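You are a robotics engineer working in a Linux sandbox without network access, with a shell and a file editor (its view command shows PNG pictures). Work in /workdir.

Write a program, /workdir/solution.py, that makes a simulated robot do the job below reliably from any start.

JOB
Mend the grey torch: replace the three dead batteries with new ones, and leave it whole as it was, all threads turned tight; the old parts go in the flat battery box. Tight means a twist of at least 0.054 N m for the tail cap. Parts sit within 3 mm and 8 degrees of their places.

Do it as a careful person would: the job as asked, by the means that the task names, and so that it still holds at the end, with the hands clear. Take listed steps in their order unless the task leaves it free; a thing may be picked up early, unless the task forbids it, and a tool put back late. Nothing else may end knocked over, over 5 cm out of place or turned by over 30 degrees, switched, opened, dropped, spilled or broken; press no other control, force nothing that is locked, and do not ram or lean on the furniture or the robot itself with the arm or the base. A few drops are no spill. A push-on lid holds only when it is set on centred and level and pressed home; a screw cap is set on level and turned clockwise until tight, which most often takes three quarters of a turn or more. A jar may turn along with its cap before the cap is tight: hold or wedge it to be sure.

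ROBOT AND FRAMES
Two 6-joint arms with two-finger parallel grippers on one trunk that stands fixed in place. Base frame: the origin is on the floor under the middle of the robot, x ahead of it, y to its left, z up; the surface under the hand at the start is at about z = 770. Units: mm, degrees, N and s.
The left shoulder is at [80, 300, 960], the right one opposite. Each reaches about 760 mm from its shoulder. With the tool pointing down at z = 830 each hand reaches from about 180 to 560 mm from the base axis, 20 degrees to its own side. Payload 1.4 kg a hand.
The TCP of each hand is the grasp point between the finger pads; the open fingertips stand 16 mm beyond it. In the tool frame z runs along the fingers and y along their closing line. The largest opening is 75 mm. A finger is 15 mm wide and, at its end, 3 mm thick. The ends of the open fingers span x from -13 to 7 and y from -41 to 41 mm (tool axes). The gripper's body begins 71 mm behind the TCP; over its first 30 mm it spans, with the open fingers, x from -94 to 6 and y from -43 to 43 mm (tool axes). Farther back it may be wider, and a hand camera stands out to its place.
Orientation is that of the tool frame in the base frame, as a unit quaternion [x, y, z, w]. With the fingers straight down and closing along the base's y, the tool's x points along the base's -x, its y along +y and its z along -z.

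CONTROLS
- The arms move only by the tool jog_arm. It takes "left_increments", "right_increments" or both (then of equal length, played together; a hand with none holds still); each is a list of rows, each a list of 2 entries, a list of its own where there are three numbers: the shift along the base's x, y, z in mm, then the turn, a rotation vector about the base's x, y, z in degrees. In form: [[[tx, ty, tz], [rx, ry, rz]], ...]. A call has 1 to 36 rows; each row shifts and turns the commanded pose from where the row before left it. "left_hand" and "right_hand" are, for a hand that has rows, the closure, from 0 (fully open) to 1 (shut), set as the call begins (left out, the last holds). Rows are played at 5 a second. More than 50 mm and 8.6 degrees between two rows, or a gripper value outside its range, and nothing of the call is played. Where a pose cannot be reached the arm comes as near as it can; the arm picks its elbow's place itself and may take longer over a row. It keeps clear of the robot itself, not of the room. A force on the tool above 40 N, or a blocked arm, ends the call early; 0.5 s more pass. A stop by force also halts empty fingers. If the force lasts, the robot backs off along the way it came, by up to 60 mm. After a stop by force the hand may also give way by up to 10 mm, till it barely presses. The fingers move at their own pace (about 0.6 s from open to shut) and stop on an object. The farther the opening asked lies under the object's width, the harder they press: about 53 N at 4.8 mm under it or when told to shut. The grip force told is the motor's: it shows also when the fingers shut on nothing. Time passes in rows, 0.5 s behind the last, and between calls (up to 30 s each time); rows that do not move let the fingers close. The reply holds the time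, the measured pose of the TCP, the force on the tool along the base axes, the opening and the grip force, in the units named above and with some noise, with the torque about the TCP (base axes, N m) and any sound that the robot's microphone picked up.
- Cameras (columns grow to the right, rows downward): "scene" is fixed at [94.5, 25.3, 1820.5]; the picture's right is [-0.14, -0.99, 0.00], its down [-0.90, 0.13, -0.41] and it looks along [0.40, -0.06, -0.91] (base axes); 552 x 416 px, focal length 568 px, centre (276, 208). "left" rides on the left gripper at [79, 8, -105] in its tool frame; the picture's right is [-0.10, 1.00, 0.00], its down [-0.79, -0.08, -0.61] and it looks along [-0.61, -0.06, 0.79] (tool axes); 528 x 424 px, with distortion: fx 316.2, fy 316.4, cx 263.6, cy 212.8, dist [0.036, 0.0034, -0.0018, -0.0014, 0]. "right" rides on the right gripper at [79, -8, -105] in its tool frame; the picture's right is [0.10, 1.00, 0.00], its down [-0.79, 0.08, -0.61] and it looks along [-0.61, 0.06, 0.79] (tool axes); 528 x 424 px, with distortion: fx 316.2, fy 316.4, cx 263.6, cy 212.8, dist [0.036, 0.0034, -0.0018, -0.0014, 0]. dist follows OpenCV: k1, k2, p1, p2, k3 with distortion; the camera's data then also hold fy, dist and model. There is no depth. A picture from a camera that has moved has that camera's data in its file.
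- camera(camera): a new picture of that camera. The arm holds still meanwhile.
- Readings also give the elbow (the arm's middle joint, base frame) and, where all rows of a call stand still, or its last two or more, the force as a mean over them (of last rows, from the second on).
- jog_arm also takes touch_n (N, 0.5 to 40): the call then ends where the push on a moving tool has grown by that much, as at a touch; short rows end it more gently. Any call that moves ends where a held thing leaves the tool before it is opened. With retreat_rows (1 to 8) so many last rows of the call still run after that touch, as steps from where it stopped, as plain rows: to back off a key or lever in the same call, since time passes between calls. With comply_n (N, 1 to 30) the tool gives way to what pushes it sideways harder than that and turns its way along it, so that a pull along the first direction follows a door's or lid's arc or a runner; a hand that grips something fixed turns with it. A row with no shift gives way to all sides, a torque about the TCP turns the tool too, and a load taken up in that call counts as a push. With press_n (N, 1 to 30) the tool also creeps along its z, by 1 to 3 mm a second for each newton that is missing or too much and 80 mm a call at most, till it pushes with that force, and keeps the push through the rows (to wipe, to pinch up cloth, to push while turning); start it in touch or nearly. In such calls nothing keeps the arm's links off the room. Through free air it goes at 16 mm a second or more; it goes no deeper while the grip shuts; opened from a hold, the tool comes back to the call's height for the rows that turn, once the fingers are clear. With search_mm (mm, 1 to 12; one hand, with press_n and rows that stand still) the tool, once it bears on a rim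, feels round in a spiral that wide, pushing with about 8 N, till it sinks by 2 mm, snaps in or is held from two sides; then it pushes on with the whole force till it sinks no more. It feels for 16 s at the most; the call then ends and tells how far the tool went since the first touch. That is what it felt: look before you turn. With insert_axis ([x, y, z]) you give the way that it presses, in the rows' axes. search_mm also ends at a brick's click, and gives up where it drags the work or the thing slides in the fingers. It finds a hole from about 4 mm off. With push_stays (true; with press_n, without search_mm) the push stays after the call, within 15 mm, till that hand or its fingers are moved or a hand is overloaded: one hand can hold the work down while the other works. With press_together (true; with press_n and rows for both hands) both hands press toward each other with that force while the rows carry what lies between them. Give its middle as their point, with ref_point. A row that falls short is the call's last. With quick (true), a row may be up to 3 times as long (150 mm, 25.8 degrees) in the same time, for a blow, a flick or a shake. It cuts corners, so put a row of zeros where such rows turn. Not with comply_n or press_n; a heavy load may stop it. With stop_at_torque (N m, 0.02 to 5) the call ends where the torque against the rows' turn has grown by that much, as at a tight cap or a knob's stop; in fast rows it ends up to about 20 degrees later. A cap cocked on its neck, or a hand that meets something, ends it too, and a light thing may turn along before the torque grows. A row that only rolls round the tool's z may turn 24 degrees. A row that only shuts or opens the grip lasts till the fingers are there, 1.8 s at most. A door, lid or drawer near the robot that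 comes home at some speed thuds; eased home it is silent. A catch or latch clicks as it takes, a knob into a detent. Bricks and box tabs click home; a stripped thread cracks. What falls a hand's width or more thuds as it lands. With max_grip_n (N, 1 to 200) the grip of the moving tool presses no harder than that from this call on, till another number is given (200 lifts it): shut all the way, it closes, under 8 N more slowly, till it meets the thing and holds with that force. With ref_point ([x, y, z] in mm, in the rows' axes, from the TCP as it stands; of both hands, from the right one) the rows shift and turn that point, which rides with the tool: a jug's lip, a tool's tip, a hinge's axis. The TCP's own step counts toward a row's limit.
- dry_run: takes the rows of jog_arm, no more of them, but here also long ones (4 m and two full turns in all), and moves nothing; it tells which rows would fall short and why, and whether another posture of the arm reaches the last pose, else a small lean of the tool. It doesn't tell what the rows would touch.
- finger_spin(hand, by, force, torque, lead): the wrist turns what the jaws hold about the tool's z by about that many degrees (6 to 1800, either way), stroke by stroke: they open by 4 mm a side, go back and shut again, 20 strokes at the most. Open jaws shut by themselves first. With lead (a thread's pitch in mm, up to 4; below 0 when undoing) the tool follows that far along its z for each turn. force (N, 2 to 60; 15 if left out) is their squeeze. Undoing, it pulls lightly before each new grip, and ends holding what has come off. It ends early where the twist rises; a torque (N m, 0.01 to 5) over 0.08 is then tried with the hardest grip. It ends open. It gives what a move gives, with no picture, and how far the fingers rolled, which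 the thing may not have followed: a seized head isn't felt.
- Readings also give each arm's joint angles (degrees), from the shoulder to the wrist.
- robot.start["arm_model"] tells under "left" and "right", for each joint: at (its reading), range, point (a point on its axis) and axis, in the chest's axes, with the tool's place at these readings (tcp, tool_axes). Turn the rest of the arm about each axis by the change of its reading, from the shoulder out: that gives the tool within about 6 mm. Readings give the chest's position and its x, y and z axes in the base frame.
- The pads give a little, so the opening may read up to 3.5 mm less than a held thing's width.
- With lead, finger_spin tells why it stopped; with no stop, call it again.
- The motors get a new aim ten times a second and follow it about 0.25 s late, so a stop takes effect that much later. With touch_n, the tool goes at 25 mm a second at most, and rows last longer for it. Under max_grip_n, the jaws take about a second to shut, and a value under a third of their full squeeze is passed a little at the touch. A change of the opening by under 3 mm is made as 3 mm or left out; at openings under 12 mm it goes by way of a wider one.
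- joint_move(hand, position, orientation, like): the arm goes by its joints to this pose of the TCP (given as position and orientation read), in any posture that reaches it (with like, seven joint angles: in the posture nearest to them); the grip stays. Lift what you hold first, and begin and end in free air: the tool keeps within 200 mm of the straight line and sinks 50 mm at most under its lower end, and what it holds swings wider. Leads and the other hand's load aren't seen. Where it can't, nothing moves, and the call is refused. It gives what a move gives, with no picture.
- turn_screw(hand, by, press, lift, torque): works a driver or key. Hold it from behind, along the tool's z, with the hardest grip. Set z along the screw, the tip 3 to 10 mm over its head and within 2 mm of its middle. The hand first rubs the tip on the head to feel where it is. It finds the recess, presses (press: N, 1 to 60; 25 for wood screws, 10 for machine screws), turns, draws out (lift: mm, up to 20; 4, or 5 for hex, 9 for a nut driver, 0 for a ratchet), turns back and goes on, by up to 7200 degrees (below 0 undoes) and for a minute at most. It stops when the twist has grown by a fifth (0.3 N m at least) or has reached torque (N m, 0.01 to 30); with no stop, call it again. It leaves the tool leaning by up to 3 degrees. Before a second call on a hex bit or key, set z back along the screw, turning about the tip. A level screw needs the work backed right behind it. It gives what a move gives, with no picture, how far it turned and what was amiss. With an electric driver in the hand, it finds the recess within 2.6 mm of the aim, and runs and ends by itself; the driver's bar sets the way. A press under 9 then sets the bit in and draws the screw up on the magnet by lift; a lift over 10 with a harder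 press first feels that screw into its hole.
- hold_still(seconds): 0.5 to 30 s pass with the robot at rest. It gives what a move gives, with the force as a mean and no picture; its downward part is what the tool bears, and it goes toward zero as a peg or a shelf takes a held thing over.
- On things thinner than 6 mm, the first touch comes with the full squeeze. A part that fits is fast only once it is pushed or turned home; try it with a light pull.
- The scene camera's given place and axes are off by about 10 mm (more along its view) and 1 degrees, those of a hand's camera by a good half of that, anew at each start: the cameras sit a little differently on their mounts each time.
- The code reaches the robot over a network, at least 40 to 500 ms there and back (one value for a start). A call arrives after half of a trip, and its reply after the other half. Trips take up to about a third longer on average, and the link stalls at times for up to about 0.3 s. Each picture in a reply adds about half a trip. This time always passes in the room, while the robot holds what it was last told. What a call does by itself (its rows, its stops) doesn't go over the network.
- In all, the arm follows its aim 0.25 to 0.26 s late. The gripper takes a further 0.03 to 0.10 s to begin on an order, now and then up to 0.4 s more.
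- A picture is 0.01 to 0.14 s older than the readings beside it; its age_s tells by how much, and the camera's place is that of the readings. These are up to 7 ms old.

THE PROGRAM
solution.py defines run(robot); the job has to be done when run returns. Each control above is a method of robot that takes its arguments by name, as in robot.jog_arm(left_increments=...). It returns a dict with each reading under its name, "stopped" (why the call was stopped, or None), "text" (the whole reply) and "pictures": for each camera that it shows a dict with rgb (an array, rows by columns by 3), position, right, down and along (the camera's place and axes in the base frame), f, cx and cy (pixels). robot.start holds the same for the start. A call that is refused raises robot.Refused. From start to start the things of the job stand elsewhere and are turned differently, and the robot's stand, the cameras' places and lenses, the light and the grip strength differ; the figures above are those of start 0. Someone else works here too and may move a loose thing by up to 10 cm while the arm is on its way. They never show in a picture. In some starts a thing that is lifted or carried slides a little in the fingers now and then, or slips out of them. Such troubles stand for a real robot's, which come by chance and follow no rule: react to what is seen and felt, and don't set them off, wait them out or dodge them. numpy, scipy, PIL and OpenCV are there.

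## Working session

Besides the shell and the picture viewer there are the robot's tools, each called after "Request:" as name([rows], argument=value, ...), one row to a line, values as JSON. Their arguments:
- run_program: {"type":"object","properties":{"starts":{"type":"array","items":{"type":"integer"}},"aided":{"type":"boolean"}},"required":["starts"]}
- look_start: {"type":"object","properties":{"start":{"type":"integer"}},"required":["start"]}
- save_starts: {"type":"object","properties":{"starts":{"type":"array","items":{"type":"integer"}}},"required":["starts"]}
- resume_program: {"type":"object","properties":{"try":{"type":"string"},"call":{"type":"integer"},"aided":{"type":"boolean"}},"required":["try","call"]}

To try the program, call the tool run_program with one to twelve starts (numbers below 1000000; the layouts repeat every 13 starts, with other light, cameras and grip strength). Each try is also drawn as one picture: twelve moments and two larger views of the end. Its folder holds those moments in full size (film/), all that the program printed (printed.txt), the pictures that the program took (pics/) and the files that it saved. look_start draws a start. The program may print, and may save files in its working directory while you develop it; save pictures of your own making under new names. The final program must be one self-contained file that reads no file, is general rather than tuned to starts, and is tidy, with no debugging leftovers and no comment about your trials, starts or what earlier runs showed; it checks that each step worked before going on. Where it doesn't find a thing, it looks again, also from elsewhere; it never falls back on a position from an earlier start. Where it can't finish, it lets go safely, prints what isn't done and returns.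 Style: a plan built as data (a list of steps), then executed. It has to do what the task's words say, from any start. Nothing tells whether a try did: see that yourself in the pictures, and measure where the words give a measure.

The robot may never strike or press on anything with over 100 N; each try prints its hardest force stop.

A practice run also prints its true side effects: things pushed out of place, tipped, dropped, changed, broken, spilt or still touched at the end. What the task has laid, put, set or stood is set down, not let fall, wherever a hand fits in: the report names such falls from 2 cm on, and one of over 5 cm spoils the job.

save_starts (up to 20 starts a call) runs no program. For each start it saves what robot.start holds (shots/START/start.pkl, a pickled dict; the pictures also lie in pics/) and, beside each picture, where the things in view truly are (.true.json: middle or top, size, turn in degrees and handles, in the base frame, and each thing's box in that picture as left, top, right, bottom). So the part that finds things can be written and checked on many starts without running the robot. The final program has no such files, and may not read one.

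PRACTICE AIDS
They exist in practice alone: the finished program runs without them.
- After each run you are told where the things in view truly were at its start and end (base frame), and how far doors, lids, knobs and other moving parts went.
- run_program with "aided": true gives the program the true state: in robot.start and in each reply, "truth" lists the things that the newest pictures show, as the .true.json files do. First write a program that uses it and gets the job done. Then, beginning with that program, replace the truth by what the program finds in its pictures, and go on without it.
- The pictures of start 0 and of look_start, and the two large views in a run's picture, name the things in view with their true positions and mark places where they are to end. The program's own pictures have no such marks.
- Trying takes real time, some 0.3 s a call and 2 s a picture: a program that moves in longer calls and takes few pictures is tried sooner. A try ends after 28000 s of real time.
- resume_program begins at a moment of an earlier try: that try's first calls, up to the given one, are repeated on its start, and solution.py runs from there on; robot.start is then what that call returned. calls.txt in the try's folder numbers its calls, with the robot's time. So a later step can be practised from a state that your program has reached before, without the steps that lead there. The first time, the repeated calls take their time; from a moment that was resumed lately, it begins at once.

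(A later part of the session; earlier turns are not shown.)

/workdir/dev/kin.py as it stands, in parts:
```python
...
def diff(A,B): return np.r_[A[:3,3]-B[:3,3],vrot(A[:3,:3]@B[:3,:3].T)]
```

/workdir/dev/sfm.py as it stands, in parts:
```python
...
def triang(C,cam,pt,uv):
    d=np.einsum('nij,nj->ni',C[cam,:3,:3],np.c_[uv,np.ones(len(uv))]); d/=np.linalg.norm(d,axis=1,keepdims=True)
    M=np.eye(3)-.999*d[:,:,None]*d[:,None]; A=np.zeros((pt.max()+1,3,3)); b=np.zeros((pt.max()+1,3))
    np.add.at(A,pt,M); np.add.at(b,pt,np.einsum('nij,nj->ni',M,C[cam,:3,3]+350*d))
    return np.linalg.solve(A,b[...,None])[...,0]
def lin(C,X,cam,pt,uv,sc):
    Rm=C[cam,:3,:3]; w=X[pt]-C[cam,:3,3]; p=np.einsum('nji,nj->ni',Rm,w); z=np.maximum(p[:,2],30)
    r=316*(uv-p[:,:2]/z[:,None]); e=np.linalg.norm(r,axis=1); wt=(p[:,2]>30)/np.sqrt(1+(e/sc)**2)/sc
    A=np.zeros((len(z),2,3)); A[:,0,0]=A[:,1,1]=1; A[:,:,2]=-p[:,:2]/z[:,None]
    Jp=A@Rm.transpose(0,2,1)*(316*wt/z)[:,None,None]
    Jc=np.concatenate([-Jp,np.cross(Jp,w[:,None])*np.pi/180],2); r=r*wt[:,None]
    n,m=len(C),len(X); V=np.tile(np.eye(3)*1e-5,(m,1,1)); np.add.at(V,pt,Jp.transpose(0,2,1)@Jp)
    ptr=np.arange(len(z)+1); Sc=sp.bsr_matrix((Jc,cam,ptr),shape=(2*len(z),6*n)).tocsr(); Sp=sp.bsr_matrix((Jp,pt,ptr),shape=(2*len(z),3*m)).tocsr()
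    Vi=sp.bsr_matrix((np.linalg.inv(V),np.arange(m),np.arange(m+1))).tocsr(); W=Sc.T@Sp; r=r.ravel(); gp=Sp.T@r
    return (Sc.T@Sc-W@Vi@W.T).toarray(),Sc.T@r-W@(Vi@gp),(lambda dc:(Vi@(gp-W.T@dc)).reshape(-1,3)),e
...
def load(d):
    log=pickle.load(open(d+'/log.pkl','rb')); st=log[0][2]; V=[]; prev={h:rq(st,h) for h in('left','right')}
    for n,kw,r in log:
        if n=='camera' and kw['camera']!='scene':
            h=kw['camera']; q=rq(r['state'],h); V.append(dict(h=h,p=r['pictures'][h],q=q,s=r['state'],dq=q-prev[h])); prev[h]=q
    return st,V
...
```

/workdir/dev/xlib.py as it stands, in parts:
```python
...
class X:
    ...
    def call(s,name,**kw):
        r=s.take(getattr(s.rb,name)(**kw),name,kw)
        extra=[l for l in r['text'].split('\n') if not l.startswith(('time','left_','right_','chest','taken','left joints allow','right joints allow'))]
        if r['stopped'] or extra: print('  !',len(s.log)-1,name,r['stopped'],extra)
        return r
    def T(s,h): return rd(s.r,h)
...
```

```bash
mkdir -p /workdir/src && cd /workdir && cat > src/10_geometry.py <<'EOF'
"""Replace the three cells of the grey torch.

Units are mm, degrees and N. A pose is a 4 x 4 matrix in the base frame unless it is
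said otherwise. The job is the list of steps made by make_plan(), near the end.
"""
import itertools

import cv2
import numpy as np
import scipy.sparse as sparse
from scipy.ndimage import gaussian_filter1d
from scipy.optimize import least_squares, minimize
from scipy.spatial.transform import Rotation

TABLE_Z = 770.0
EX, EY, EZ = np.eye(3)


class Trouble(Exception):
    """A step did not work out."""


# ---------------------------------------------------------------- geometry

def norm(v):
    return np.linalg.norm(v, axis=-1)


def unit(v):
    v = np.asarray(v, float)
    return v / (norm(v)[..., None] + 1e-12)


def turn(vector):
    """Rotation matrix of a rotation vector."""
    return cv2.Rodrigues(np.radians(np.asarray(vector, float)))[0]


def angle(a, b):
    return np.degrees(np.arccos(np.clip(unit(a) @ unit(b), -1, 1)))


def heading(azimuth, elevation=0.0):
    az, el = np.radians([azimuth, elevation])
    return np.array([np.cos(az) * np.cos(el), np.sin(az) * np.cos(el), np.sin(el)])


def azimuth(v):
    return np.degrees(np.arctan2(v[1], v[0]))


def wrap(degrees, period=360):
    return (degrees + period / 2) % period - period / 2


def pose(place=(0, 0, 0), axes=np.eye(3)):
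    result = np.eye(4)
    result[:3, :3], result[:3, 3] = axes, place
    return result


def frame(place, z, x):
    """Pose with the given z axis, and its x axis as near to x as may be."""
    z = unit(z)
    y = unit(np.cross(z, x))
    return pose(place, np.c_[np.cross(y, z), y, z])


def spin(vector):
    return pose(axes=turn(vector))


def inv(a):
    return pose(-a[:3, :3].T @ a[:3, 3], a[:3, :3].T)


def carry(a, points):
    """Points given in the frame a, expressed in the frame that a is given in."""
    return np.asarray(points, float) @ a[:3, :3].T + a[:3, 3]


def gap(a, b):
    """Shift and rotation vector that lead from pose b to pose a."""
    rotation = Rotation.from_matrix(a[:3, :3] @ b[:3, :3].T)
    return np.r_[a[:3, 3] - b[:3, 3], rotation.as_rotvec(degrees=True)]


def moved(a, step):
    """Pose a after a shift, or a shift and a rotation vector."""
    step = np.r_[step, 0, 0, 0]
    return pose(a[:3, 3] + step[:3], turn(step[3:6]) @ a[:3, :3])


def grid(*ranges):
    return np.array(list(itertools.product(*ranges)), float)


EOF
cat > src/20_arm.py <<'EOF'
# ---------------------------------------------------------------- the arms

JOINTS = [0, 1, 3, 4, 5, 6]                                # the third entry is no real joint
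BACKLASH = np.array([0.17, 0.04, 0.03, 0.03, 0.08, 0.04])
FLEX = np.array([0, 0.05, 0.06, 0.17, 0.15, 0])            # degrees per N m of weight
STIFFNESS = np.radians([80, 80, 80, 10, 10, 10])           # N m per degree
TIP = 16.0                                                 # from the TCP to the fingertips
STILL = [[0.0, 0.0, 0.0], [0.0, 0.0, 0.0]]


class Arm:
    """Kinematics, calibration and friction-aware motion of one arm."""

    def __init__(self, call, start, side):
        self.call, self.side = call, side
        self.sign = 1 if side == "left" else -1
        model, chest = start["arm_model"][side], np.array(start["chest position"])
        self.zero = np.array(model["at"])[JOINTS]
        self.limits = np.array(model["range"])[JOINTS].T
        self.pivots = np.array(model["point"])[JOINTS] + chest
        self.axes = unit(np.array(model["axis"])[JOINTS])
        self.tool = frame(model["tcp"] + chest, model["tool_axes"][2], model["tool_axes"][0])
        self.offset = np.zeros(6)          # true joint angles less the read ones
        self.band = np.array([0.35, 1.1, 0.6, 0.8, 1.0, 0.9])   # lead that overcomes friction
        self.lean = np.zeros(6)            # where the command lies in that band, -1 to 1
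        self.lash = np.zeros(6)            # the side on which the gears bear, -1 to 1
        self.q = np.array(start[side + "_joint angles"])[JOINTS]
        self.read(start)
        self.command = self.q.copy()
        self.read_mount = inv(self.forward(self.q)) @ camera_pose(start["pictures"][side])
        self.mount = self.read_mount

    # -- kinematics

    def links(self, q):
        total, result = np.eye(4), []
        for axis, pivot, change in zip(self.axes, self.pivots, q - self.zero):
            rotation = turn(axis * change)
            total = total @ pose(pivot - rotation @ pivot, rotation)
            result.append(total)
        return np.array(result)

    def forward(self, q):
        return self.links(q)[-1] @ self.tool

    def skeleton(self, q):
        """The tool's pose, and each joint's pivot and axis."""
        links = self.links(q)
        pivots = np.einsum("nij,nj->ni", links[:, :3, :3], self.pivots) + links[:, :3, 3]
        return links[-1] @ self.tool, pivots, np.einsum("nij,nj->ni", links[:, :3, :3], self.axes)

    def jacobian(self, q):
        tool, pivots, axes = self.skeleton(q)
        return tool, np.vstack([np.radians(np.cross(axes, tool[:3, 3] - pivots)).T, axes.T])

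    def weight(self, q):
        """Rough torque of the arm's own weight on each joint."""
        tool, pivots, axes = self.skeleton(q)
        centres = np.vstack([(pivots[:-1] + pivots[1:]) / 2, carry(tool, [-44, 0, -100])])
        loads = -np.array([0, 15, 10, 4.4, 3.9, 6.9])[:, None] * EZ / 1000
        return np.array([np.cross(centres[j:] - pivots[j], loads[j:]).sum(0) @ axes[j]
                         for j in range(6)])

    def error(self, q, lash):
        return self.offset + FLEX * self.weight(q) - BACKLASH * lash

    @property
    def at(self):
        """The true pose of the tool."""
        return self.forward(self.true_q)

    @property
    def true_q(self):
        return self.q + self.error(self.q, self.lash)

    def inverse(self, goal, seed, margin=0.0):
        """Joint angles near seed that give the pose, or None."""
        q, scale = np.array(seed, float), np.array([1, 1, 1, 3, 3, 3.0])
        for _ in range(30):
            tool, jacobian = self.jacobian(q)
            miss, jacobian = gap(goal, tool) * scale, jacobian * scale[:, None]
            if norm(miss) < 0.02:
                return q if self.margin(q) >= margin else None
            step = np.linalg.solve(jacobian.T @ jacobian + 0.01 * np.eye(6), jacobian.T @ miss)
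            q = np.clip(q + step * min(1, 25 / np.abs(step).max()),
                        self.limits[0] - 10, self.limits[1] + 10)
        return None

    def margin(self, q):
        """How far the nearest joint is from its end."""
        return min((q - self.limits[0]).min(), (self.limits[1] - q).min())

    def solve(self, goal, seed=None):
        q = self.inverse(goal, self.true_q if seed is None else seed, -5)
        if q is None:
            raise Trouble(f"the {self.side} hand cannot reach {goal[:3, 3].round()}")
        return q

    # -- readings and motion

    def read(self, reply):
        """Take in a reply; the finer position reading sharpens the joint angles."""
        q = np.array(reply[self.side + "_joint angles"])[JOINTS]
        tool, jacobian = self.jacobian(q)
        shift, miss = jacobian[:3], reply[self.side + "_position"] - tool[:3, 3]
        q = q + shift.T @ np.linalg.solve(shift @ shift.T + 4 * np.eye(3), miss)
        self.lash = np.clip(self.lash + (q - self.q) / np.maximum(BACKLASH, 0.1), -1, 1)
        self.q = q
        self.width = reply[self.side + "_grip_width"]
        self.force = np.array(reply[self.side + "_wrist_force"])
        self.moment = np.array(reply[self.side + "_moment"])

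    def play(self, commands, rest=1, **options):
        """Run through joint commands, a row each. Returns why it was stopped, or None."""
        rows, last = [], self.forward(self.command)
        for command in commands:
            self.lean = np.clip(self.lean + (command - self.command) / self.band, -1, 1)
            self.command = np.clip(command, self.limits[0] + 1, self.limits[1] - 1)
            tool = self.forward(self.command)
            step, last = gap(tool, last), tool
            parts = int(max(norm(step[:3]) / 45, norm(step[3:]) / 8.4)) + 1
            rows += [(step / parts).reshape(2, 3).tolist()] * parts
        rows += [STILL] * rest
        for first in range(0, len(rows), 36):
            options[self.side + "_increments"] = rows[first:first + 36]
            reply = self.call("jog_arm", **options)
            if reply["stopped"]:
                return reply["stopped"]
        return None

    def follow(self, path, rest=1):
        """Run through true joint angles, leading each joint by its friction."""
        commands, last, command, lean = [], self.true_q, self.command, self.lean
        for q in path:
            wanted = np.clip(lean + 4 * (q - last) / self.band, -1, 1)
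            command = command + q - last + 0.8 * self.band * (wanted - lean)
            commands.append(command)
            last, lean = q, wanted
        stopped = self.play(commands, rest)
        if stopped:
            raise Trouble(stopped)

    def line(self, goal, pace=25.0, start=None):
        """True joint angles along the straight way to a pose, pace mm apart."""
        q = self.true_q if start is None else start
        origin = self.forward(q)
        step = gap(goal, origin)
        count = int(max(norm(step[:3]) / pace, norm(step[3:]) / min(7.5, pace))) + 1
        path = []
        for share in np.arange(1, count + 1) / count:
            q = self.solve(moved(origin, step * share), q)
            path.append(q)
        return path

    def swing(self, goal_q, start=None):
        """True joint angles along the straight way in joint space."""
        q = self.true_q if start is None else start
        count = int(norm((goal_q - q) * [1.3, 1.3, 1.3, 1, 1, 1]) / 7) + 1
        return list(np.linspace(q, goal_q, count + 1)[1:])

    def settle(self, goal, within=0.6, tries=8):
        """Creep up on a pose, moving only the joints that matter."""
        scale = np.array([1, 1, 1, 0.8, 0.8, 0.8])
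        for _ in range(tries):
            tool, jacobian = self.jacobian(self.true_q)
            miss, jacobian = gap(goal, tool) * scale, jacobian * scale[:, None]
            if norm(miss[:3]) < within and norm(miss[3:]) < max(within, 0.7):
                return
            active = np.ones(6, bool)
            for _ in range(2):
                used = jacobian * active
                step = np.linalg.solve(used.T @ used + 0.02 * np.eye(6), used.T @ miss)
                active = np.abs(step) * norm(jacobian.T) > 0.3 * within
            lead = active * 0.75 * self.band * (np.sign(step) - self.lean)
            stopped = self.play([self.command + step + lead])
            if stopped:
                raise Trouble(stopped)

    def go(self, goal, within=None, pace=25.0):
        self.follow(self.line(goal, pace), rest=2 if within else 0)
        if within:
            self.settle(goal, within)

    def jaws(self, width, force=200):
        """Open the fingers to a width, or shut them with a force. Returns the opening."""
        self.play([], 2, max_grip_n=force, **{self.side + "_hand": 1 - width / 75})
        return self.width

    def look(self):
        picture = self.call("camera", camera=self.side)["pictures"][self.side]
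        return View(picture, self)


EOF
cat > src/30_view.py <<'EOF'
# ---------------------------------------------------------------- pictures

# Outline of one finger in the tool frame, at no opening, as its own camera sees it.
FINGER = np.array([[-38.8, 1.48, -21.3], [-18.4, 0.1, 1.4], [-5.7, 0.16, 15.9], [4.6, 0.16, 15.7],
                   [5.3, 2.67, 16.2], [5.5, 7.54, -11.8], [5.7, 20.63, -43.5]])


def camera_pose(picture):
    return frame(picture["position"], picture["along"], picture["right"])


def sample(image, pixels):
    """Interpolated values of an image at pixels [..., (column, row)]."""
    flat = np.asarray(pixels, np.float32).reshape(-1, 2)
    padded = np.resize(flat, (len(flat) // 1024 + 1, 1024, 2))
    values = cv2.remap(image, padded, None, cv2.INTER_LINEAR, borderMode=cv2.BORDER_REPLICATE)
    return values.reshape(-1, *image.shape[2:])[:len(flat)].reshape(
        pixels.shape[:-1] + image.shape[2:])


class View:
    """A picture of a hand camera, with the true place from which it was taken."""

    def __init__(self, picture, arm):
        self.rgb, self.side, self.width = picture["rgb"], arm.side, arm.width
        self.focal = np.array([picture["f"], picture.get("fy", picture["f"])])
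        self.centre = np.array([picture["cx"], picture["cy"]])
        self.lens = np.array(picture.get("dist", np.zeros(5)), float)
        self.q = arm.inverse(camera_pose(picture) @ inv(arm.read_mount), arm.q, -10)
        self.lash = arm.lash
        self.colour = cv2.GaussianBlur(self.rgb.astype(np.float32), (0, 0), 0.7)
        self.tone = np.log(self.colour + 8)
        self.locate(arm)

    def locate(self, arm):
        self.tool = arm.forward(self.q + arm.error(self.q, self.lash))
        self.camera = self.tool @ arm.mount
        self.free = np.ones(self.rgb.shape[:2], np.float32)   # 0 where the hand itself is seen
        finger = np.vstack([FINGER, [[6, 29, -62], [6, 29, -72], [-55, 2, -40]]])
        parts = [(finger + EY * self.width / 2) * [1, side, 1] for side in (-1, 1)]
        parts.append(np.array([[6, -70, -59], [6, 70, -59], [6, 70, -85], [6, -70, -85]]))
        for part in parts:
            cv2.fillPoly(self.free, [self.project(carry(self.tool, part)).round().astype(int)], 0)
        self.free = cv2.erode(self.free, np.ones((5, 5)), borderValue=0)

    def project(self, points, camera=None):
        local = carry(inv(self.camera if camera is None else camera), points)
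        flat = np.clip(local[..., :2] / np.maximum(local[..., 2:], 1), -3, 3)
        x, y = flat[..., 0], flat[..., 1]
        k1, k2, p1, p2, k3 = self.lens
        r2 = x * x + y * y
        gain = 1 + r2 * (k1 + r2 * (k2 + r2 * k3)) + 2 * (p1 * y + p2 * x)
        return np.stack([x * gain + p2 * r2, y * gain + p1 * r2], -1) * self.focal + self.centre

    def flatten(self, pixels):
        """Pixels as points of the undistorted image plane."""
        flat = (np.asarray(pixels, float) - self.centre) / self.focal
        return cv2.undistortPoints(flat.reshape(-1, 1, 2), np.eye(3), self.lens).reshape(flat.shape)

    def rays(self, pixels):
        return unit(np.insert(self.flatten(pixels), 2, 1, -1) @ self.camera[:3, :3].T)

    def on_level(self, pixels, height):
        rays, eye = self.rays(pixels), self.camera[:3, 3]
        return eye + rays * (height - eye[2]) / np.minimum(rays[..., 2:], -1e-3)


EOF
cat > src/40_calibrate.py <<'EOF'
# ---------------------------------------------------------------- calibration

def finger_edges(view, mount):
    """Pixels along the fingers' outline, and the outward normals there."""
    pixels, normals = [], []
    for side in (-1, 1):
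        corners = (FINGER + EY * view.width / 2) * [1, side, 1]
        for a, b, count in zip(corners, corners[1:], (8, 8, 5, 2, 10, 10)):
            line = view.project(np.linspace(a, b, count + 2), mount)
            pixels.append(line[1:-1])
            normals.append(unit(line[2:] - line[:-2])[:, ::-1] * [side, -side])
    return np.vstack(pixels), np.vstack(normals)


def fit_mount(arm, views):
    """Where the camera sits on the hand, from the dark fingers before a plain ground.

    Returns the mount and the outline's misfit in pixels."""
    def contrast(view, pixels, normals, reach):
        grey = view.colour.mean(2)
        return sample(grey, pixels + reach * normals) - sample(grey, pixels - reach * normals)

    def rough(shift):
        mount = moved(arm.read_mount, shift)
        return sum(np.tanh(contrast(v, *finger_edges(v, mount), 5) / 20).sum() for v in views)

    def misfit(change):
        mount = moved(arm.read_mount, change)
        return np.concatenate([((finger_edges(v, mount)[0] - seen) * normals).sum(1)
                               for v, seen, normals in edges] + [change / [8, 8, 8, 0.8, 0.8, 0.8]])

    change = np.r_[max(grid(*[range(-12, 13, 3)] * 3), key=rough), 0, 0, 0]
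    for reach in (10, 5, 2, 2):
        edges, steps = [], np.arange(-reach, reach + 0.01, 0.1)
        for view in views:
            pixels, normals = finger_edges(view, moved(arm.read_mount, change))
            across = pixels[:, None] + steps[:, None] * normals[:, None]
            rise = gaussian_filter1d(contrast(view, across, normals[:, None], 1), 5)
            edges.append((view, pixels + steps[rise.argmax(1), None] * normals, normals))
        fit = least_squares(misfit, change, loss="soft_l1", max_nfev=10)
        change = fit.x
    return moved(arm.read_mount, change), np.percentile(np.abs(fit.fun), 80)


def features(view):
    grey = (255 * (cv2.cvtColor(view.rgb, cv2.COLOR_RGB2GRAY) / 255) ** 0.7).astype(np.uint8)
    mask = cv2.erode(view.free, np.ones((15, 15))).astype(np.uint8)
    sift = cv2.SIFT_create(900, contrastThreshold=0.025, enable_precise_upscale=True)
    points, marks = sift.detectAndCompute(grey, mask)
    if len(points) < 10:
        return np.zeros((0, 2)), None
    return np.array([p.pt for p in points]), np.sqrt(marks / marks.sum(1, keepdims=True))


def tracks(views):
    """Spots seen in three views or more: view index, spot index and image-plane point."""
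    found = [features(view) for view in views]
    flat = [v.flatten(p) if len(p) else p for v, (p, _) in zip(views, found)]
    first = np.cumsum([0] + [len(p) for p in flat])
    links = []
    for i, j in itertools.combinations(np.flatnonzero(np.diff(first)), 2):
        alike = found[i][1] @ found[j][1].T
        a, b = np.arange(len(alike)), alike.argmax(1)
        second, best = np.partition(alike, -2)[:, -2:].T
        base = views[i].camera[:3, 3] - views[j].camera[:3, 3]
        skew = np.cross(views[i].rays(found[i][0]), views[j].rays(found[j][0])[b]) @ unit(base)
        good = ((alike.argmax(0)[b] == a) & (1 - best < 0.6 * (1 - second))
                & (np.abs(skew) < 0.15 + 25 / (norm(base) + 1)))
        a, b = a[good], b[good]
        if len(a) >= 14:
            fits = cv2.findEssentialMat(flat[i][a], flat[j][b], np.eye(3), cv2.USAC_DEFAULT, 0.99,
                                        1 / views[i].focal[0])[1]
            if fits is not None and fits.sum() >= 12:
                a, b = a[fits[:, 0] > 0], b[fits[:, 0] > 0]
                links += zip(-best[a], a + first[i], b + first[j])
    owner = np.repeat(np.arange(len(views)), np.diff(first))
    label = np.arange(len(owner))
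    members = [{view: k} for k, view in enumerate(owner)]
    for _, a, b in sorted(links):
        kept, joined = members[label[a]], members[label[b]]
        if kept.keys().isdisjoint(joined):
            label[list(joined.values())] = label[a]
            kept.update(joined)
    good = np.bincount(label)[label] >= 3
    return owner[good], np.unique(label[good], return_inverse=True)[1], np.vstack(flat)[good]


class Bundle:
    """Spots of the room that several views share, as a measure of the cameras' poses."""

    def __init__(self, views):
        self.view, self.spot, self.flat = tracks(views)
        if len(self.view) < 300:
            raise Trouble("too little is seen to calibrate the arms")
        self.focal, self.count = views[0].focal[0], self.spot.max() + 1
        cameras = np.array([view.camera for view in views])[self.view]
        rays = unit(np.einsum("nij,nj->ni", cameras[:, :3, :3], np.insert(self.flat, 2, 1, 1)))
        across = np.eye(3) - 0.999 * rays[:, :, None] * rays[:, None]
        guess = (cameras[:, :3, 3] + 350 * rays)[..., None]
        self.places = np.linalg.solve(self.per_spot(across), self.per_spot(across @ guess))[..., 0]

    def per_spot(self, values):
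        total = np.zeros((self.count,) + values.shape[1:])
        np.add.at(total, self.spot, values)
        return total

    def improve(self, cameras, blur, solve):
        """One robust Gauss-Newton step; solve(matrix, gradient) gives the cameras' share.

        Returns the median misfit in pixels."""
        axes, arrow = cameras[self.view, :3, :3], self.places[self.spot] - cameras[self.view, :3, 3]
        local = np.einsum("nji,nj->ni", axes, arrow)
        depth = np.maximum(local[:, 2:], 30)
        miss = self.focal * (self.flat - local[:, :2] / depth)
        weight = (depth > 30) / np.hypot(blur, norm(miss))[:, None]
        slope = np.dstack([np.tile(np.eye(2), (len(miss), 1, 1)), -local[:, :2] / depth])
        by_spot = slope @ axes.transpose(0, 2, 1) * (self.focal * weight / depth)[..., None]
        by_camera = np.dstack([-by_spot, np.radians(np.cross(by_spot, arrow[:, None]))])
        own = np.linalg.inv(self.per_spot(by_spot.transpose(0, 2, 1) @ by_spot) + 1e-5 * np.eye(3))
        own, by_spot, by_camera = (
            sparse.bsr_matrix((blocks, index, np.arange(len(index) + 1)),
                              (len(index) * blocks.shape[1], count * blocks.shape[2])).tocsr()
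            for blocks, index, count in ((own, np.arange(self.count), self.count),
                                         (by_spot, self.spot, self.count),
                                         (by_camera, self.view, len(cameras))))
        residual, shared = (miss * weight).ravel(), by_camera.T @ by_spot
        pull = by_spot.T @ residual
        step = solve((by_camera.T @ by_camera - shared @ own @ shared.T).toarray(),
                     by_camera.T @ residual - shared @ (own @ pull))
        self.places += (own @ (pull - shared.T @ step)).reshape(-1, 3)
        return np.median(norm(miss))


def fit_offsets(arms, views):
    """Set both arms' joint offsets so that all views agree. Returns the misfit in pixels."""
    bundle, count = Bundle(views), len(views)
    owners = [[arm.side for arm in arms].index(view.side) for view in views]
    prior = np.r_[[1.2, 0.8, 1.0, 3, 3, 3] * 2, [0.4, 0.4, 0.4, 0.07, 0.07, 0.07] * count] ** -2.0
    state = np.r_[arms[0].offset, arms[1].offset, np.zeros(6 * count)]
    chain = np.hstack([np.zeros((6 * count, 12)), np.eye(6 * count)])
    for k, (view, owner) in enumerate(zip(views, owners)):
        _, pivots, axes = arms[owner].skeleton(view.q)
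        chain[6 * k:6 * k + 6, 6 * owner:6 * owner + 6] = np.vstack(
            [np.radians(np.cross(axes, view.camera[:3, 3] - pivots)).T, axes.T])

    def solve(matrix, gradient):
        step = np.linalg.solve(chain.T @ matrix @ chain + np.diag(prior),
                               chain.T @ gradient - prior * state)
        state[:] += step
        return chain @ step

    for blur in (30, 20, 10, 10, 5, 5, 3, 2, 1.5, 1, 1, 0.7, 0.6, 0.5, 0.5, 0.5, 0.5):
        cameras = np.array([moved(view.camera, slack)
                            for view, slack in zip(views, state[12:].reshape(-1, 6))])
        bundle.improve(cameras, blur, lambda matrix, gradient: 0 * gradient)
        misfit = bundle.improve(cameras, blur, solve)
        arms[0].offset, arms[1].offset = state[:6].copy(), state[6:12].copy()
        for view, owner in zip(views, owners):
            view.locate(arms[owner])
    return misfit


EOF
cat > dev/off.py <<'EOF'
# offline access to the solution's source
import glob,pickle,sys,time,os,json
exec(''.join(open(f).read() for f in sorted(glob.glob('/workdir/src/*.py'))))
np.set_printoptions(precision=2,suppress=True,linewidth=200)
def oldviews(d):
    log=pickle.load(open(f'/workdir/runs/{d}/log.pkl','rb')); st=log[0][2]; A={h:Arm(None,st,h) for h in('left','right')}; V=[]
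    for n,kw,r in log:
        if 'left_position' in r:
            for a in A.values(): a.read(r)
        if n=='camera' and kw['camera']!='scene': V.append(View(r['pictures'][kw['camera']],A[kw['camera']]))
    return list(A.values()),V
EOF
cat > dev/t1.py <<'EOF'
exec(open('/workdir/dev/off.py').read())
rng=np.random.default_rng(0)
for s in (1,3,11):
    t=time.time(); A0,V=oldviews(f'013_start{s}'); A,W=oldviews(f'012_start{s}')
    for a,b in zip(A0,A):
        b.mount,e=fit_mount(a,[v for v in V if v.side==a.side][0:3:2]); print(s,gap(b.mount,a.read_mount),e,time.time()-t)
    Q=[a.solve(frame([320,30,800],-EZ,heading(180-45*a.sign))) for a in A]
    for n in (28,12,12,12,8,8):
        U=[W[i] for i in np.r_[rng.choice(28,n,False),28+rng.choice(28,n,False)]]
        for a in A: a.offset=np.zeros(6)
        for v in U: v.locate(A[v.side=='right'])
        t=time.time(); e=fit_offsets(A,U); T=[a.forward(q+a.offset) for a,q in zip(A,Q)]
        if n==28: T0=T; print(A[0].offset,A[1].offset)
        print(n,round(e,2),round(time.time()-t,1),gap(T[0],T0[0]),gap(T[1],T0[1]))
EOF
python3 dev/t1.py
```

```text
1 [-0.32 -5.18  3.82 -0.08  0.2   0.23] 0.10604071417692222 5.780210494995117
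1 [ 0.17 -2.86  5.2  -0.22  0.66  0.14] 0.20670292589455647 11.095995664596558
[ 0.94  0.72 -0.55  2.74  1.04  0.13] [-0.82  0.22  0.33  2.95 -0.88 -1.46]
28 0.33 9.2 [ 0.  0.  0.  0.  0. -0.] [0. 0. 0. 0. 0. 0.]
12 0.26 2.5 [ 0.38  0.34  1.04 -0.05 -0.09  0.05] [ 0.23  0.3   0.47  0.13 -0.01  0.14]
12 0.28 2.4 [ 0.17  0.14  0.77  0.04 -0.02  0.08] [-0.08  0.41 -0.26  0.09  0.02  0.11]
12 0.26 2.4 [ 0.32  0.38  1.17 -0.04 -0.09 -0.03] [ 0.19  0.28  0.72  0.15 -0.02  0.04]
8 0.23 1.4 [ 0.53  1.65  3.43 -0.19 -0.28  0.21] [-0.49  1.66  1.2   0.26 -0.15  0.36]
8 0.24 1.3 [ 1.18 -1.38  0.01 -0.35 -0.01 -0.15] [ 2.29 -1.11  2.45  0.04 -0.14 -0.09]
3 [ 1.12  0.75  9.65 -0.66 -0.09  0.25] 0.10740323902545573 5.8246986865997314
3 [ 1.69 -2.09  0.09 -0.51  0.01  0.18] 0.10234828806080322 11.192081451416016
[ 0.97  0.09 -0.23  1.77  2.43 -4.67] [ 0.47  0.4  -0.67  2.19  1.16  2.87]
28 0.33 8.2 [ 0.  0.  0. -0.  0. -0.] [ 0.  0.  0. -0.  0.  0.]
12 0.26 2.1 [ 0.05 -0.34 -0.97  0.03  0.03  0.05] [ 0.35 -0.29 -0.68 -0.06  0.01  0.04]
12 0.28 2.2 [-0.05 -0.64  0.59 -0.05 -0.06 -0.02] [ 0.45  0.01  0.8   0.09 -0.04  0.01]
12 0.27 2.2 [ 0.49 -0.02  0.02 -0.03 -0.02  0.05] [ 0.37  0.08 -0.39 -0.01 -0.04  0.02]
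8 0.23 1.3 [ 0.08 -0.23 -0.16  0.05  0.   -0.1 ] [ 0.32 -0.1   0.06  0.07 -0.03 -0.01]
8 0.26 1.2 [-0.55 -0.22 -0.89  0.08  0.1   0.02] [-0.24 -0.44 -0.23  0.    0.    0.05]
11 [-4.48 -0.07  0.93 -0.54 -0.04 -0.23] 0.10416579904625765 5.36809229850769
11 [ 2.82  1.88 -2.48 -0.39 -0.16 -0.4 ] 0.1953385505922841 10.59523630142212
[ 2.68 -0.26  0.08 -6.66 -0.19 -1.39] [-3.31  0.15  0.14  0.23 -1.55  2.61]
28 0.29 7.5 [ 0.  0.  0.  0. -0. -0.] [0. 0. 0. 0. 0. 0.]
12 0.22 1.9 [-1.51  0.28 -0.57 -0.02  0.15 -0.04] [-0.44 -0.55 -0.66 -0.04  0.07 -0.01]
12 0.23 2.0 [ 0.38  0.13 -0.34 -0.01 -0.08  0.08] [-0.32  0.61 -0.78 -0.1   0.03  0.03]
12 0.23 1.9 [ 0.8  -0.72  0.96 -0.09 -0.16  0.  ] [ 1.28  0.62  1.2   0.02 -0.01  0.03]
8 0.23 1.1 [ 0.53  0.71 -0.8   0.05  0.1  -0.18] [ 0.22 -0.48 -1.36  0.11  0.02 -0.29]
8 0.24 1.1 [ 0.87  0.2   0.98 -0.12 -0.14  0.1 ] [ 1.4   0.15  1.16  0.04 -0.12  0.18]
```

```bash
cd /workdir && ls . src dev runs && wc -l src/* && cat src/10_geometry.py src/20_arm.py
```

```text
.:
__pycache__
dev
mk.sh
mont.py
pics
runs
shots
solution.py
src
start0
v

dev:
a10.py
a5.py
a8.py
a9.py
e1.py
e2.py
e3.py
e4.py
e5.py
e6.py
e7.py
e8.py
e9.py
kin.py
off.py
sfm.py
t1.py
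xlib.py

runs:
002_start11
003_start1
004_start1
005_start1
006_start1
007_start1
008_start1
009_start1
010_start1
011_start1
012_start1
012_start11
012_start3
013_start1
013_start11
013_start3
013_start8

src:
10_geometry.py
20_arm.py
30_view.py
40_calibrate.py
   97 src/10_geometry.py
  193 src/20_arm.py
   67 src/30_view.py
  162 src/40_calibrate.py
  519 total
"""Replace the three cells of the grey torch.

Units are mm, degrees and N. A pose is a 4 x 4 matrix in the base frame unless it is
said otherwise. The job is the list of steps made by make_plan(), near the end.
"""
import itertools

import cv2
import numpy as np
import scipy.sparse as sparse
from scipy.ndimage import gaussian_filter1d
from scipy.optimize import least_squares, minimize
from scipy.spatial.transform import Rotation

TABLE_Z = 770.0
EX, EY, EZ = np.eye(3)


class Trouble(Exception):
    """A step did not work out."""


# ---------------------------------------------------------------- geometry

def norm(v):
    return np.linalg.norm(v, axis=-1)


def unit(v):
    v = np.asarray(v, float)
    return v / (norm(v)[..., None] + 1e-12)


def turn(vector):
    """Rotation matrix of a rotation vector."""
    return cv2.Rodrigues(np.radians(np.asarray(vector, float)))[0]


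def angle(a, b):
    return np.degrees(np.arccos(np.clip(unit(a) @ unit(b), -1, 1)))


def heading(azimuth, elevation=0.0):
    az, el = np.radians([azimuth, elevation])
    return np.array([np.cos(az) * np.cos(el), np.sin(az) * np.cos(el), np.sin(el)])


def azimuth(v):
    return np.degrees(np.arctan2(v[1], v[0]))


def wrap(degrees, period=360):
    return (degrees + period / 2) % period - period / 2


def pose(place=(0, 0, 0), axes=np.eye(3)):
    result = np.eye(4)
    result[:3, :3], result[:3, 3] = axes, place
    return result


def frame(place, z, x):
    """Pose with the given z axis, and its x axis as near to x as may be."""
    z = unit(z)
    y = unit(np.cross(z, x))
    return pose(place, np.c_[np.cross(y, z), y, z])


def spin(vector):
    return pose(axes=turn(vector))


def inv(a):
    return pose(-a[:3, :3].T @ a[:3, 3], a[:3, :3].T)


def carry(a, points):
    """Points given in the frame a, expressed in the frame that a is given in."""
    return np.asarray(points, float) @ a[:3, :3].T + a[:3, 3]


def gap(a, b):
    """Shift and rotation vector that lead from pose b to pose a."""
    rotation = Rotation.from_matrix(a[:3, :3] @ b[:3, :3].T)
    return np.r_[a[:3, 3] - b[:3, 3], rotation.as_rotvec(degrees=True)]


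def moved(a, step):
    """Pose a after a shift, or a shift and a rotation vector."""
    step = np.r_[step, 0, 0, 0]
    return pose(a[:3, 3] + step[:3], turn(step[3:6]) @ a[:3, :3])


def grid(*ranges):
    return np.array(list(itertools.product(*ranges)), float)


# ---------------------------------------------------------------- the arms

JOINTS = [0, 1, 3, 4, 5, 6]                                # the third entry is no real joint
BACKLASH = np.array([0.17, 0.04, 0.03, 0.03, 0.08, 0.04])
FLEX = np.array([0, 0.05, 0.06, 0.17, 0.15, 0])            # degrees per N m of weight
STIFFNESS = np.radians([80, 80, 80, 10, 10, 10])           # N m per degree
TIP = 16.0                                                 # from the TCP to the fingertips
STILL = [[0.0, 0.0, 0.0], [0.0, 0.0, 0.0]]


class Arm:
    """Kinematics, calibration and friction-aware motion of one arm."""

    def __init__(self, call, start, side):
        self.call, self.side = call, side
        self.sign = 1 if side == "left" else -1
        model, chest = start["arm_model"][side], np.array(start["chest position"])
        self.zero = np.array(model["at"])[JOINTS]
        self.limits = np.array(model["range"])[JOINTS].T
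        self.pivots = np.array(model["point"])[JOINTS] + chest
        self.axes = unit(np.array(model["axis"])[JOINTS])
        self.tool = frame(model["tcp"] + chest, model["tool_axes"][2], model["tool_axes"][0])
        self.offset = np.zeros(6)          # true joint angles less the read ones
        self.band = np.array([0.35, 1.1, 0.6, 0.8, 1.0, 0.9])   # lead that overcomes friction
        self.lean = np.zeros(6)            # where the command lies in that band, -1 to 1
        self.lash = np.zeros(6)            # the side on which the gears bear, -1 to 1
        self.q = np.array(start[side + "_joint angles"])[JOINTS]
        self.read(start)
        self.command = self.q.copy()
        self.read_mount = inv(self.forward(self.q)) @ camera_pose(start["pictures"][side])
        self.mount = self.read_mount

    # -- kinematics

    def links(self, q):
        total, result = np.eye(4), []
        for axis, pivot, change in zip(self.axes, self.pivots, q - self.zero):
            rotation = turn(axis * change)
            total = total @ pose(pivot - rotation @ pivot, rotation)
            result.append(total)
        return np.array(result)

    def forward(self, q):
        return self.links(q)[-1] @ self.tool

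    def skeleton(self, q):
        """The tool's pose, and each joint's pivot and axis."""
        links = self.links(q)
        pivots = np.einsum("nij,nj->ni", links[:, :3, :3], self.pivots) + links[:, :3, 3]
        return links[-1] @ self.tool, pivots, np.einsum("nij,nj->ni", links[:, :3, :3], self.axes)

    def jacobian(self, q):
        tool, pivots, axes = self.skeleton(q)
        return tool, np.vstack([np.radians(np.cross(axes, tool[:3, 3] - pivots)).T, axes.T])

    def weight(self, q):
        """Rough torque of the arm's own weight on each joint."""
        tool, pivots, axes = self.skeleton(q)
        centres = np.vstack([(pivots[:-1] + pivots[1:]) / 2, carry(tool, [-44, 0, -100])])
        loads = -np.array([0, 15, 10, 4.4, 3.9, 6.9])[:, None] * EZ / 1000
        return np.array([np.cross(centres[j:] - pivots[j], loads[j:]).sum(0) @ axes[j]
                         for j in range(6)])

    def error(self, q, lash):
        return self.offset + FLEX * self.weight(q) - BACKLASH * lash

    @property
    def at(self):
        """The true pose of the tool."""
        return self.forward(self.true_q)

    @property
    def true_q(self):
        return self.q + self.error(self.q, self.lash)

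    def inverse(self, goal, seed, margin=0.0):
        """Joint angles near seed that give the pose, or None."""
        q, scale = np.array(seed, float), np.array([1, 1, 1, 3, 3, 3.0])
        for _ in range(30):
            tool, jacobian = self.jacobian(q)
            miss, jacobian = gap(goal, tool) * scale, jacobian * scale[:, None]
            if norm(miss) < 0.02:
                return q if self.margin(q) >= margin else None
            step = np.linalg.solve(jacobian.T @ jacobian + 0.01 * np.eye(6), jacobian.T @ miss)
            q = np.clip(q + step * min(1, 25 / np.abs(step).max()),
                        self.limits[0] - 10, self.limits[1] + 10)
        return None

    def margin(self, q):
        """How far the nearest joint is from its end."""
        return min((q - self.limits[0]).min(), (self.limits[1] - q).min())

    def solve(self, goal, seed=None):
        q = self.inverse(goal, self.true_q if seed is None else seed, -5)
        if q is None:
            raise Trouble(f"the {self.side} hand cannot reach {goal[:3, 3].round()}")
        return q

    # -- readings and motion

    def read(self, reply):
        """Take in a reply; the finer position reading sharpens the joint angles."""
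        q = np.array(reply[self.side + "_joint angles"])[JOINTS]
        tool, jacobian = self.jacobian(q)
        shift, miss = jacobian[:3], reply[self.side + "_position"] - tool[:3, 3]
        q = q + shift.T @ np.linalg.solve(shift @ shift.T + 4 * np.eye(3), miss)
        self.lash = np.clip(self.lash + (q - self.q) / np.maximum(BACKLASH, 0.1), -1, 1)
        self.q = q
        self.width = reply[self.side + "_grip_width"]
        self.force = np.array(reply[self.side + "_wrist_force"])
        self.moment = np.array(reply[self.side + "_moment"])

    def play(self, commands, rest=1, **options):
        """Run through joint commands, a row each. Returns why it was stopped, or None."""
        rows, last = [], self.forward(self.command)
        for command in commands:
            self.lean = np.clip(self.lean + (command - self.command) / self.band, -1, 1)
            self.command = np.clip(command, self.limits[0] + 1, self.limits[1] - 1)
            tool = self.forward(self.command)
            step, last = gap(tool, last), tool
            parts = int(max(norm(step[:3]) / 45, norm(step[3:]) / 8.4)) + 1
            rows += [(step / parts).reshape(2, 3).tolist()] * parts
        rows += [STILL] * rest
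        for first in range(0, len(rows), 36):
            options[self.side + "_increments"] = rows[first:first + 36]
            reply = self.call("jog_arm", **options)
            if reply["stopped"]:
                return reply["stopped"]
        return None

    def follow(self, path, rest=1):
        """Run through true joint angles, leading each joint by its friction."""
        commands, last, command, lean = [], self.true_q, self.command, self.lean
        for q in path:
            wanted = np.clip(lean + 4 * (q - last) / self.band, -1, 1)
            command = command + q - last + 0.8 * self.band * (wanted - lean)
            commands.append(command)
            last, lean = q, wanted
        stopped = self.play(commands, rest)
        if stopped:
            raise Trouble(stopped)

    def line(self, goal, pace=25.0, start=None):
        """True joint angles along the straight way to a pose, pace mm apart."""
        q = self.true_q if start is None else start
        origin = self.forward(q)
        step = gap(goal, origin)
        count = int(max(norm(step[:3]) / pace, norm(step[3:]) / min(7.5, pace))) + 1
        path = []
        for share in np.arange(1, count + 1) / count:
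            q = self.solve(moved(origin, step * share), q)
            path.append(q)
        return path

    def swing(self, goal_q, start=None):
        """True joint angles along the straight way in joint space."""
        q = self.true_q if start is None else start
        count = int(norm((goal_q - q) * [1.3, 1.3, 1.3, 1, 1, 1]) / 7) + 1
        return list(np.linspace(q, goal_q, count + 1)[1:])

    def settle(self, goal, within=0.6, tries=8):
        """Creep up on a pose, moving only the joints that matter."""
        scale = np.array([1, 1, 1, 0.8, 0.8, 0.8])
        for _ in range(tries):
            tool, jacobian = self.jacobian(self.true_q)
            miss, jacobian = gap(goal, tool) * scale, jacobian * scale[:, None]
            if norm(miss[:3]) < within and norm(miss[3:]) < max(within, 0.7):
                return
            active = np.ones(6, bool)
            for _ in range(2):
                used = jacobian * active
                step = np.linalg.solve(used.T @ used + 0.02 * np.eye(6), used.T @ miss)
                active = np.abs(step) * norm(jacobian.T) > 0.3 * within
            lead = active * 0.75 * self.band * (np.sign(step) - self.lean)
            stopped = self.play([self.command + step + lead])
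            if stopped:
                raise Trouble(stopped)

    def go(self, goal, within=None, pace=25.0):
        self.follow(self.line(goal, pace), rest=2 if within else 0)
        if within:
            self.settle(goal, within)

    def jaws(self, width, force=200):
        """Open the fingers to a width, or shut them with a force. Returns the opening."""
        self.play([], 2, max_grip_n=force, **{self.side + "_hand": 1 - width / 75})
        return self.width

    def look(self):
        picture = self.call("camera", camera=self.side)["pictures"][self.side]
        return View(picture, self)
```

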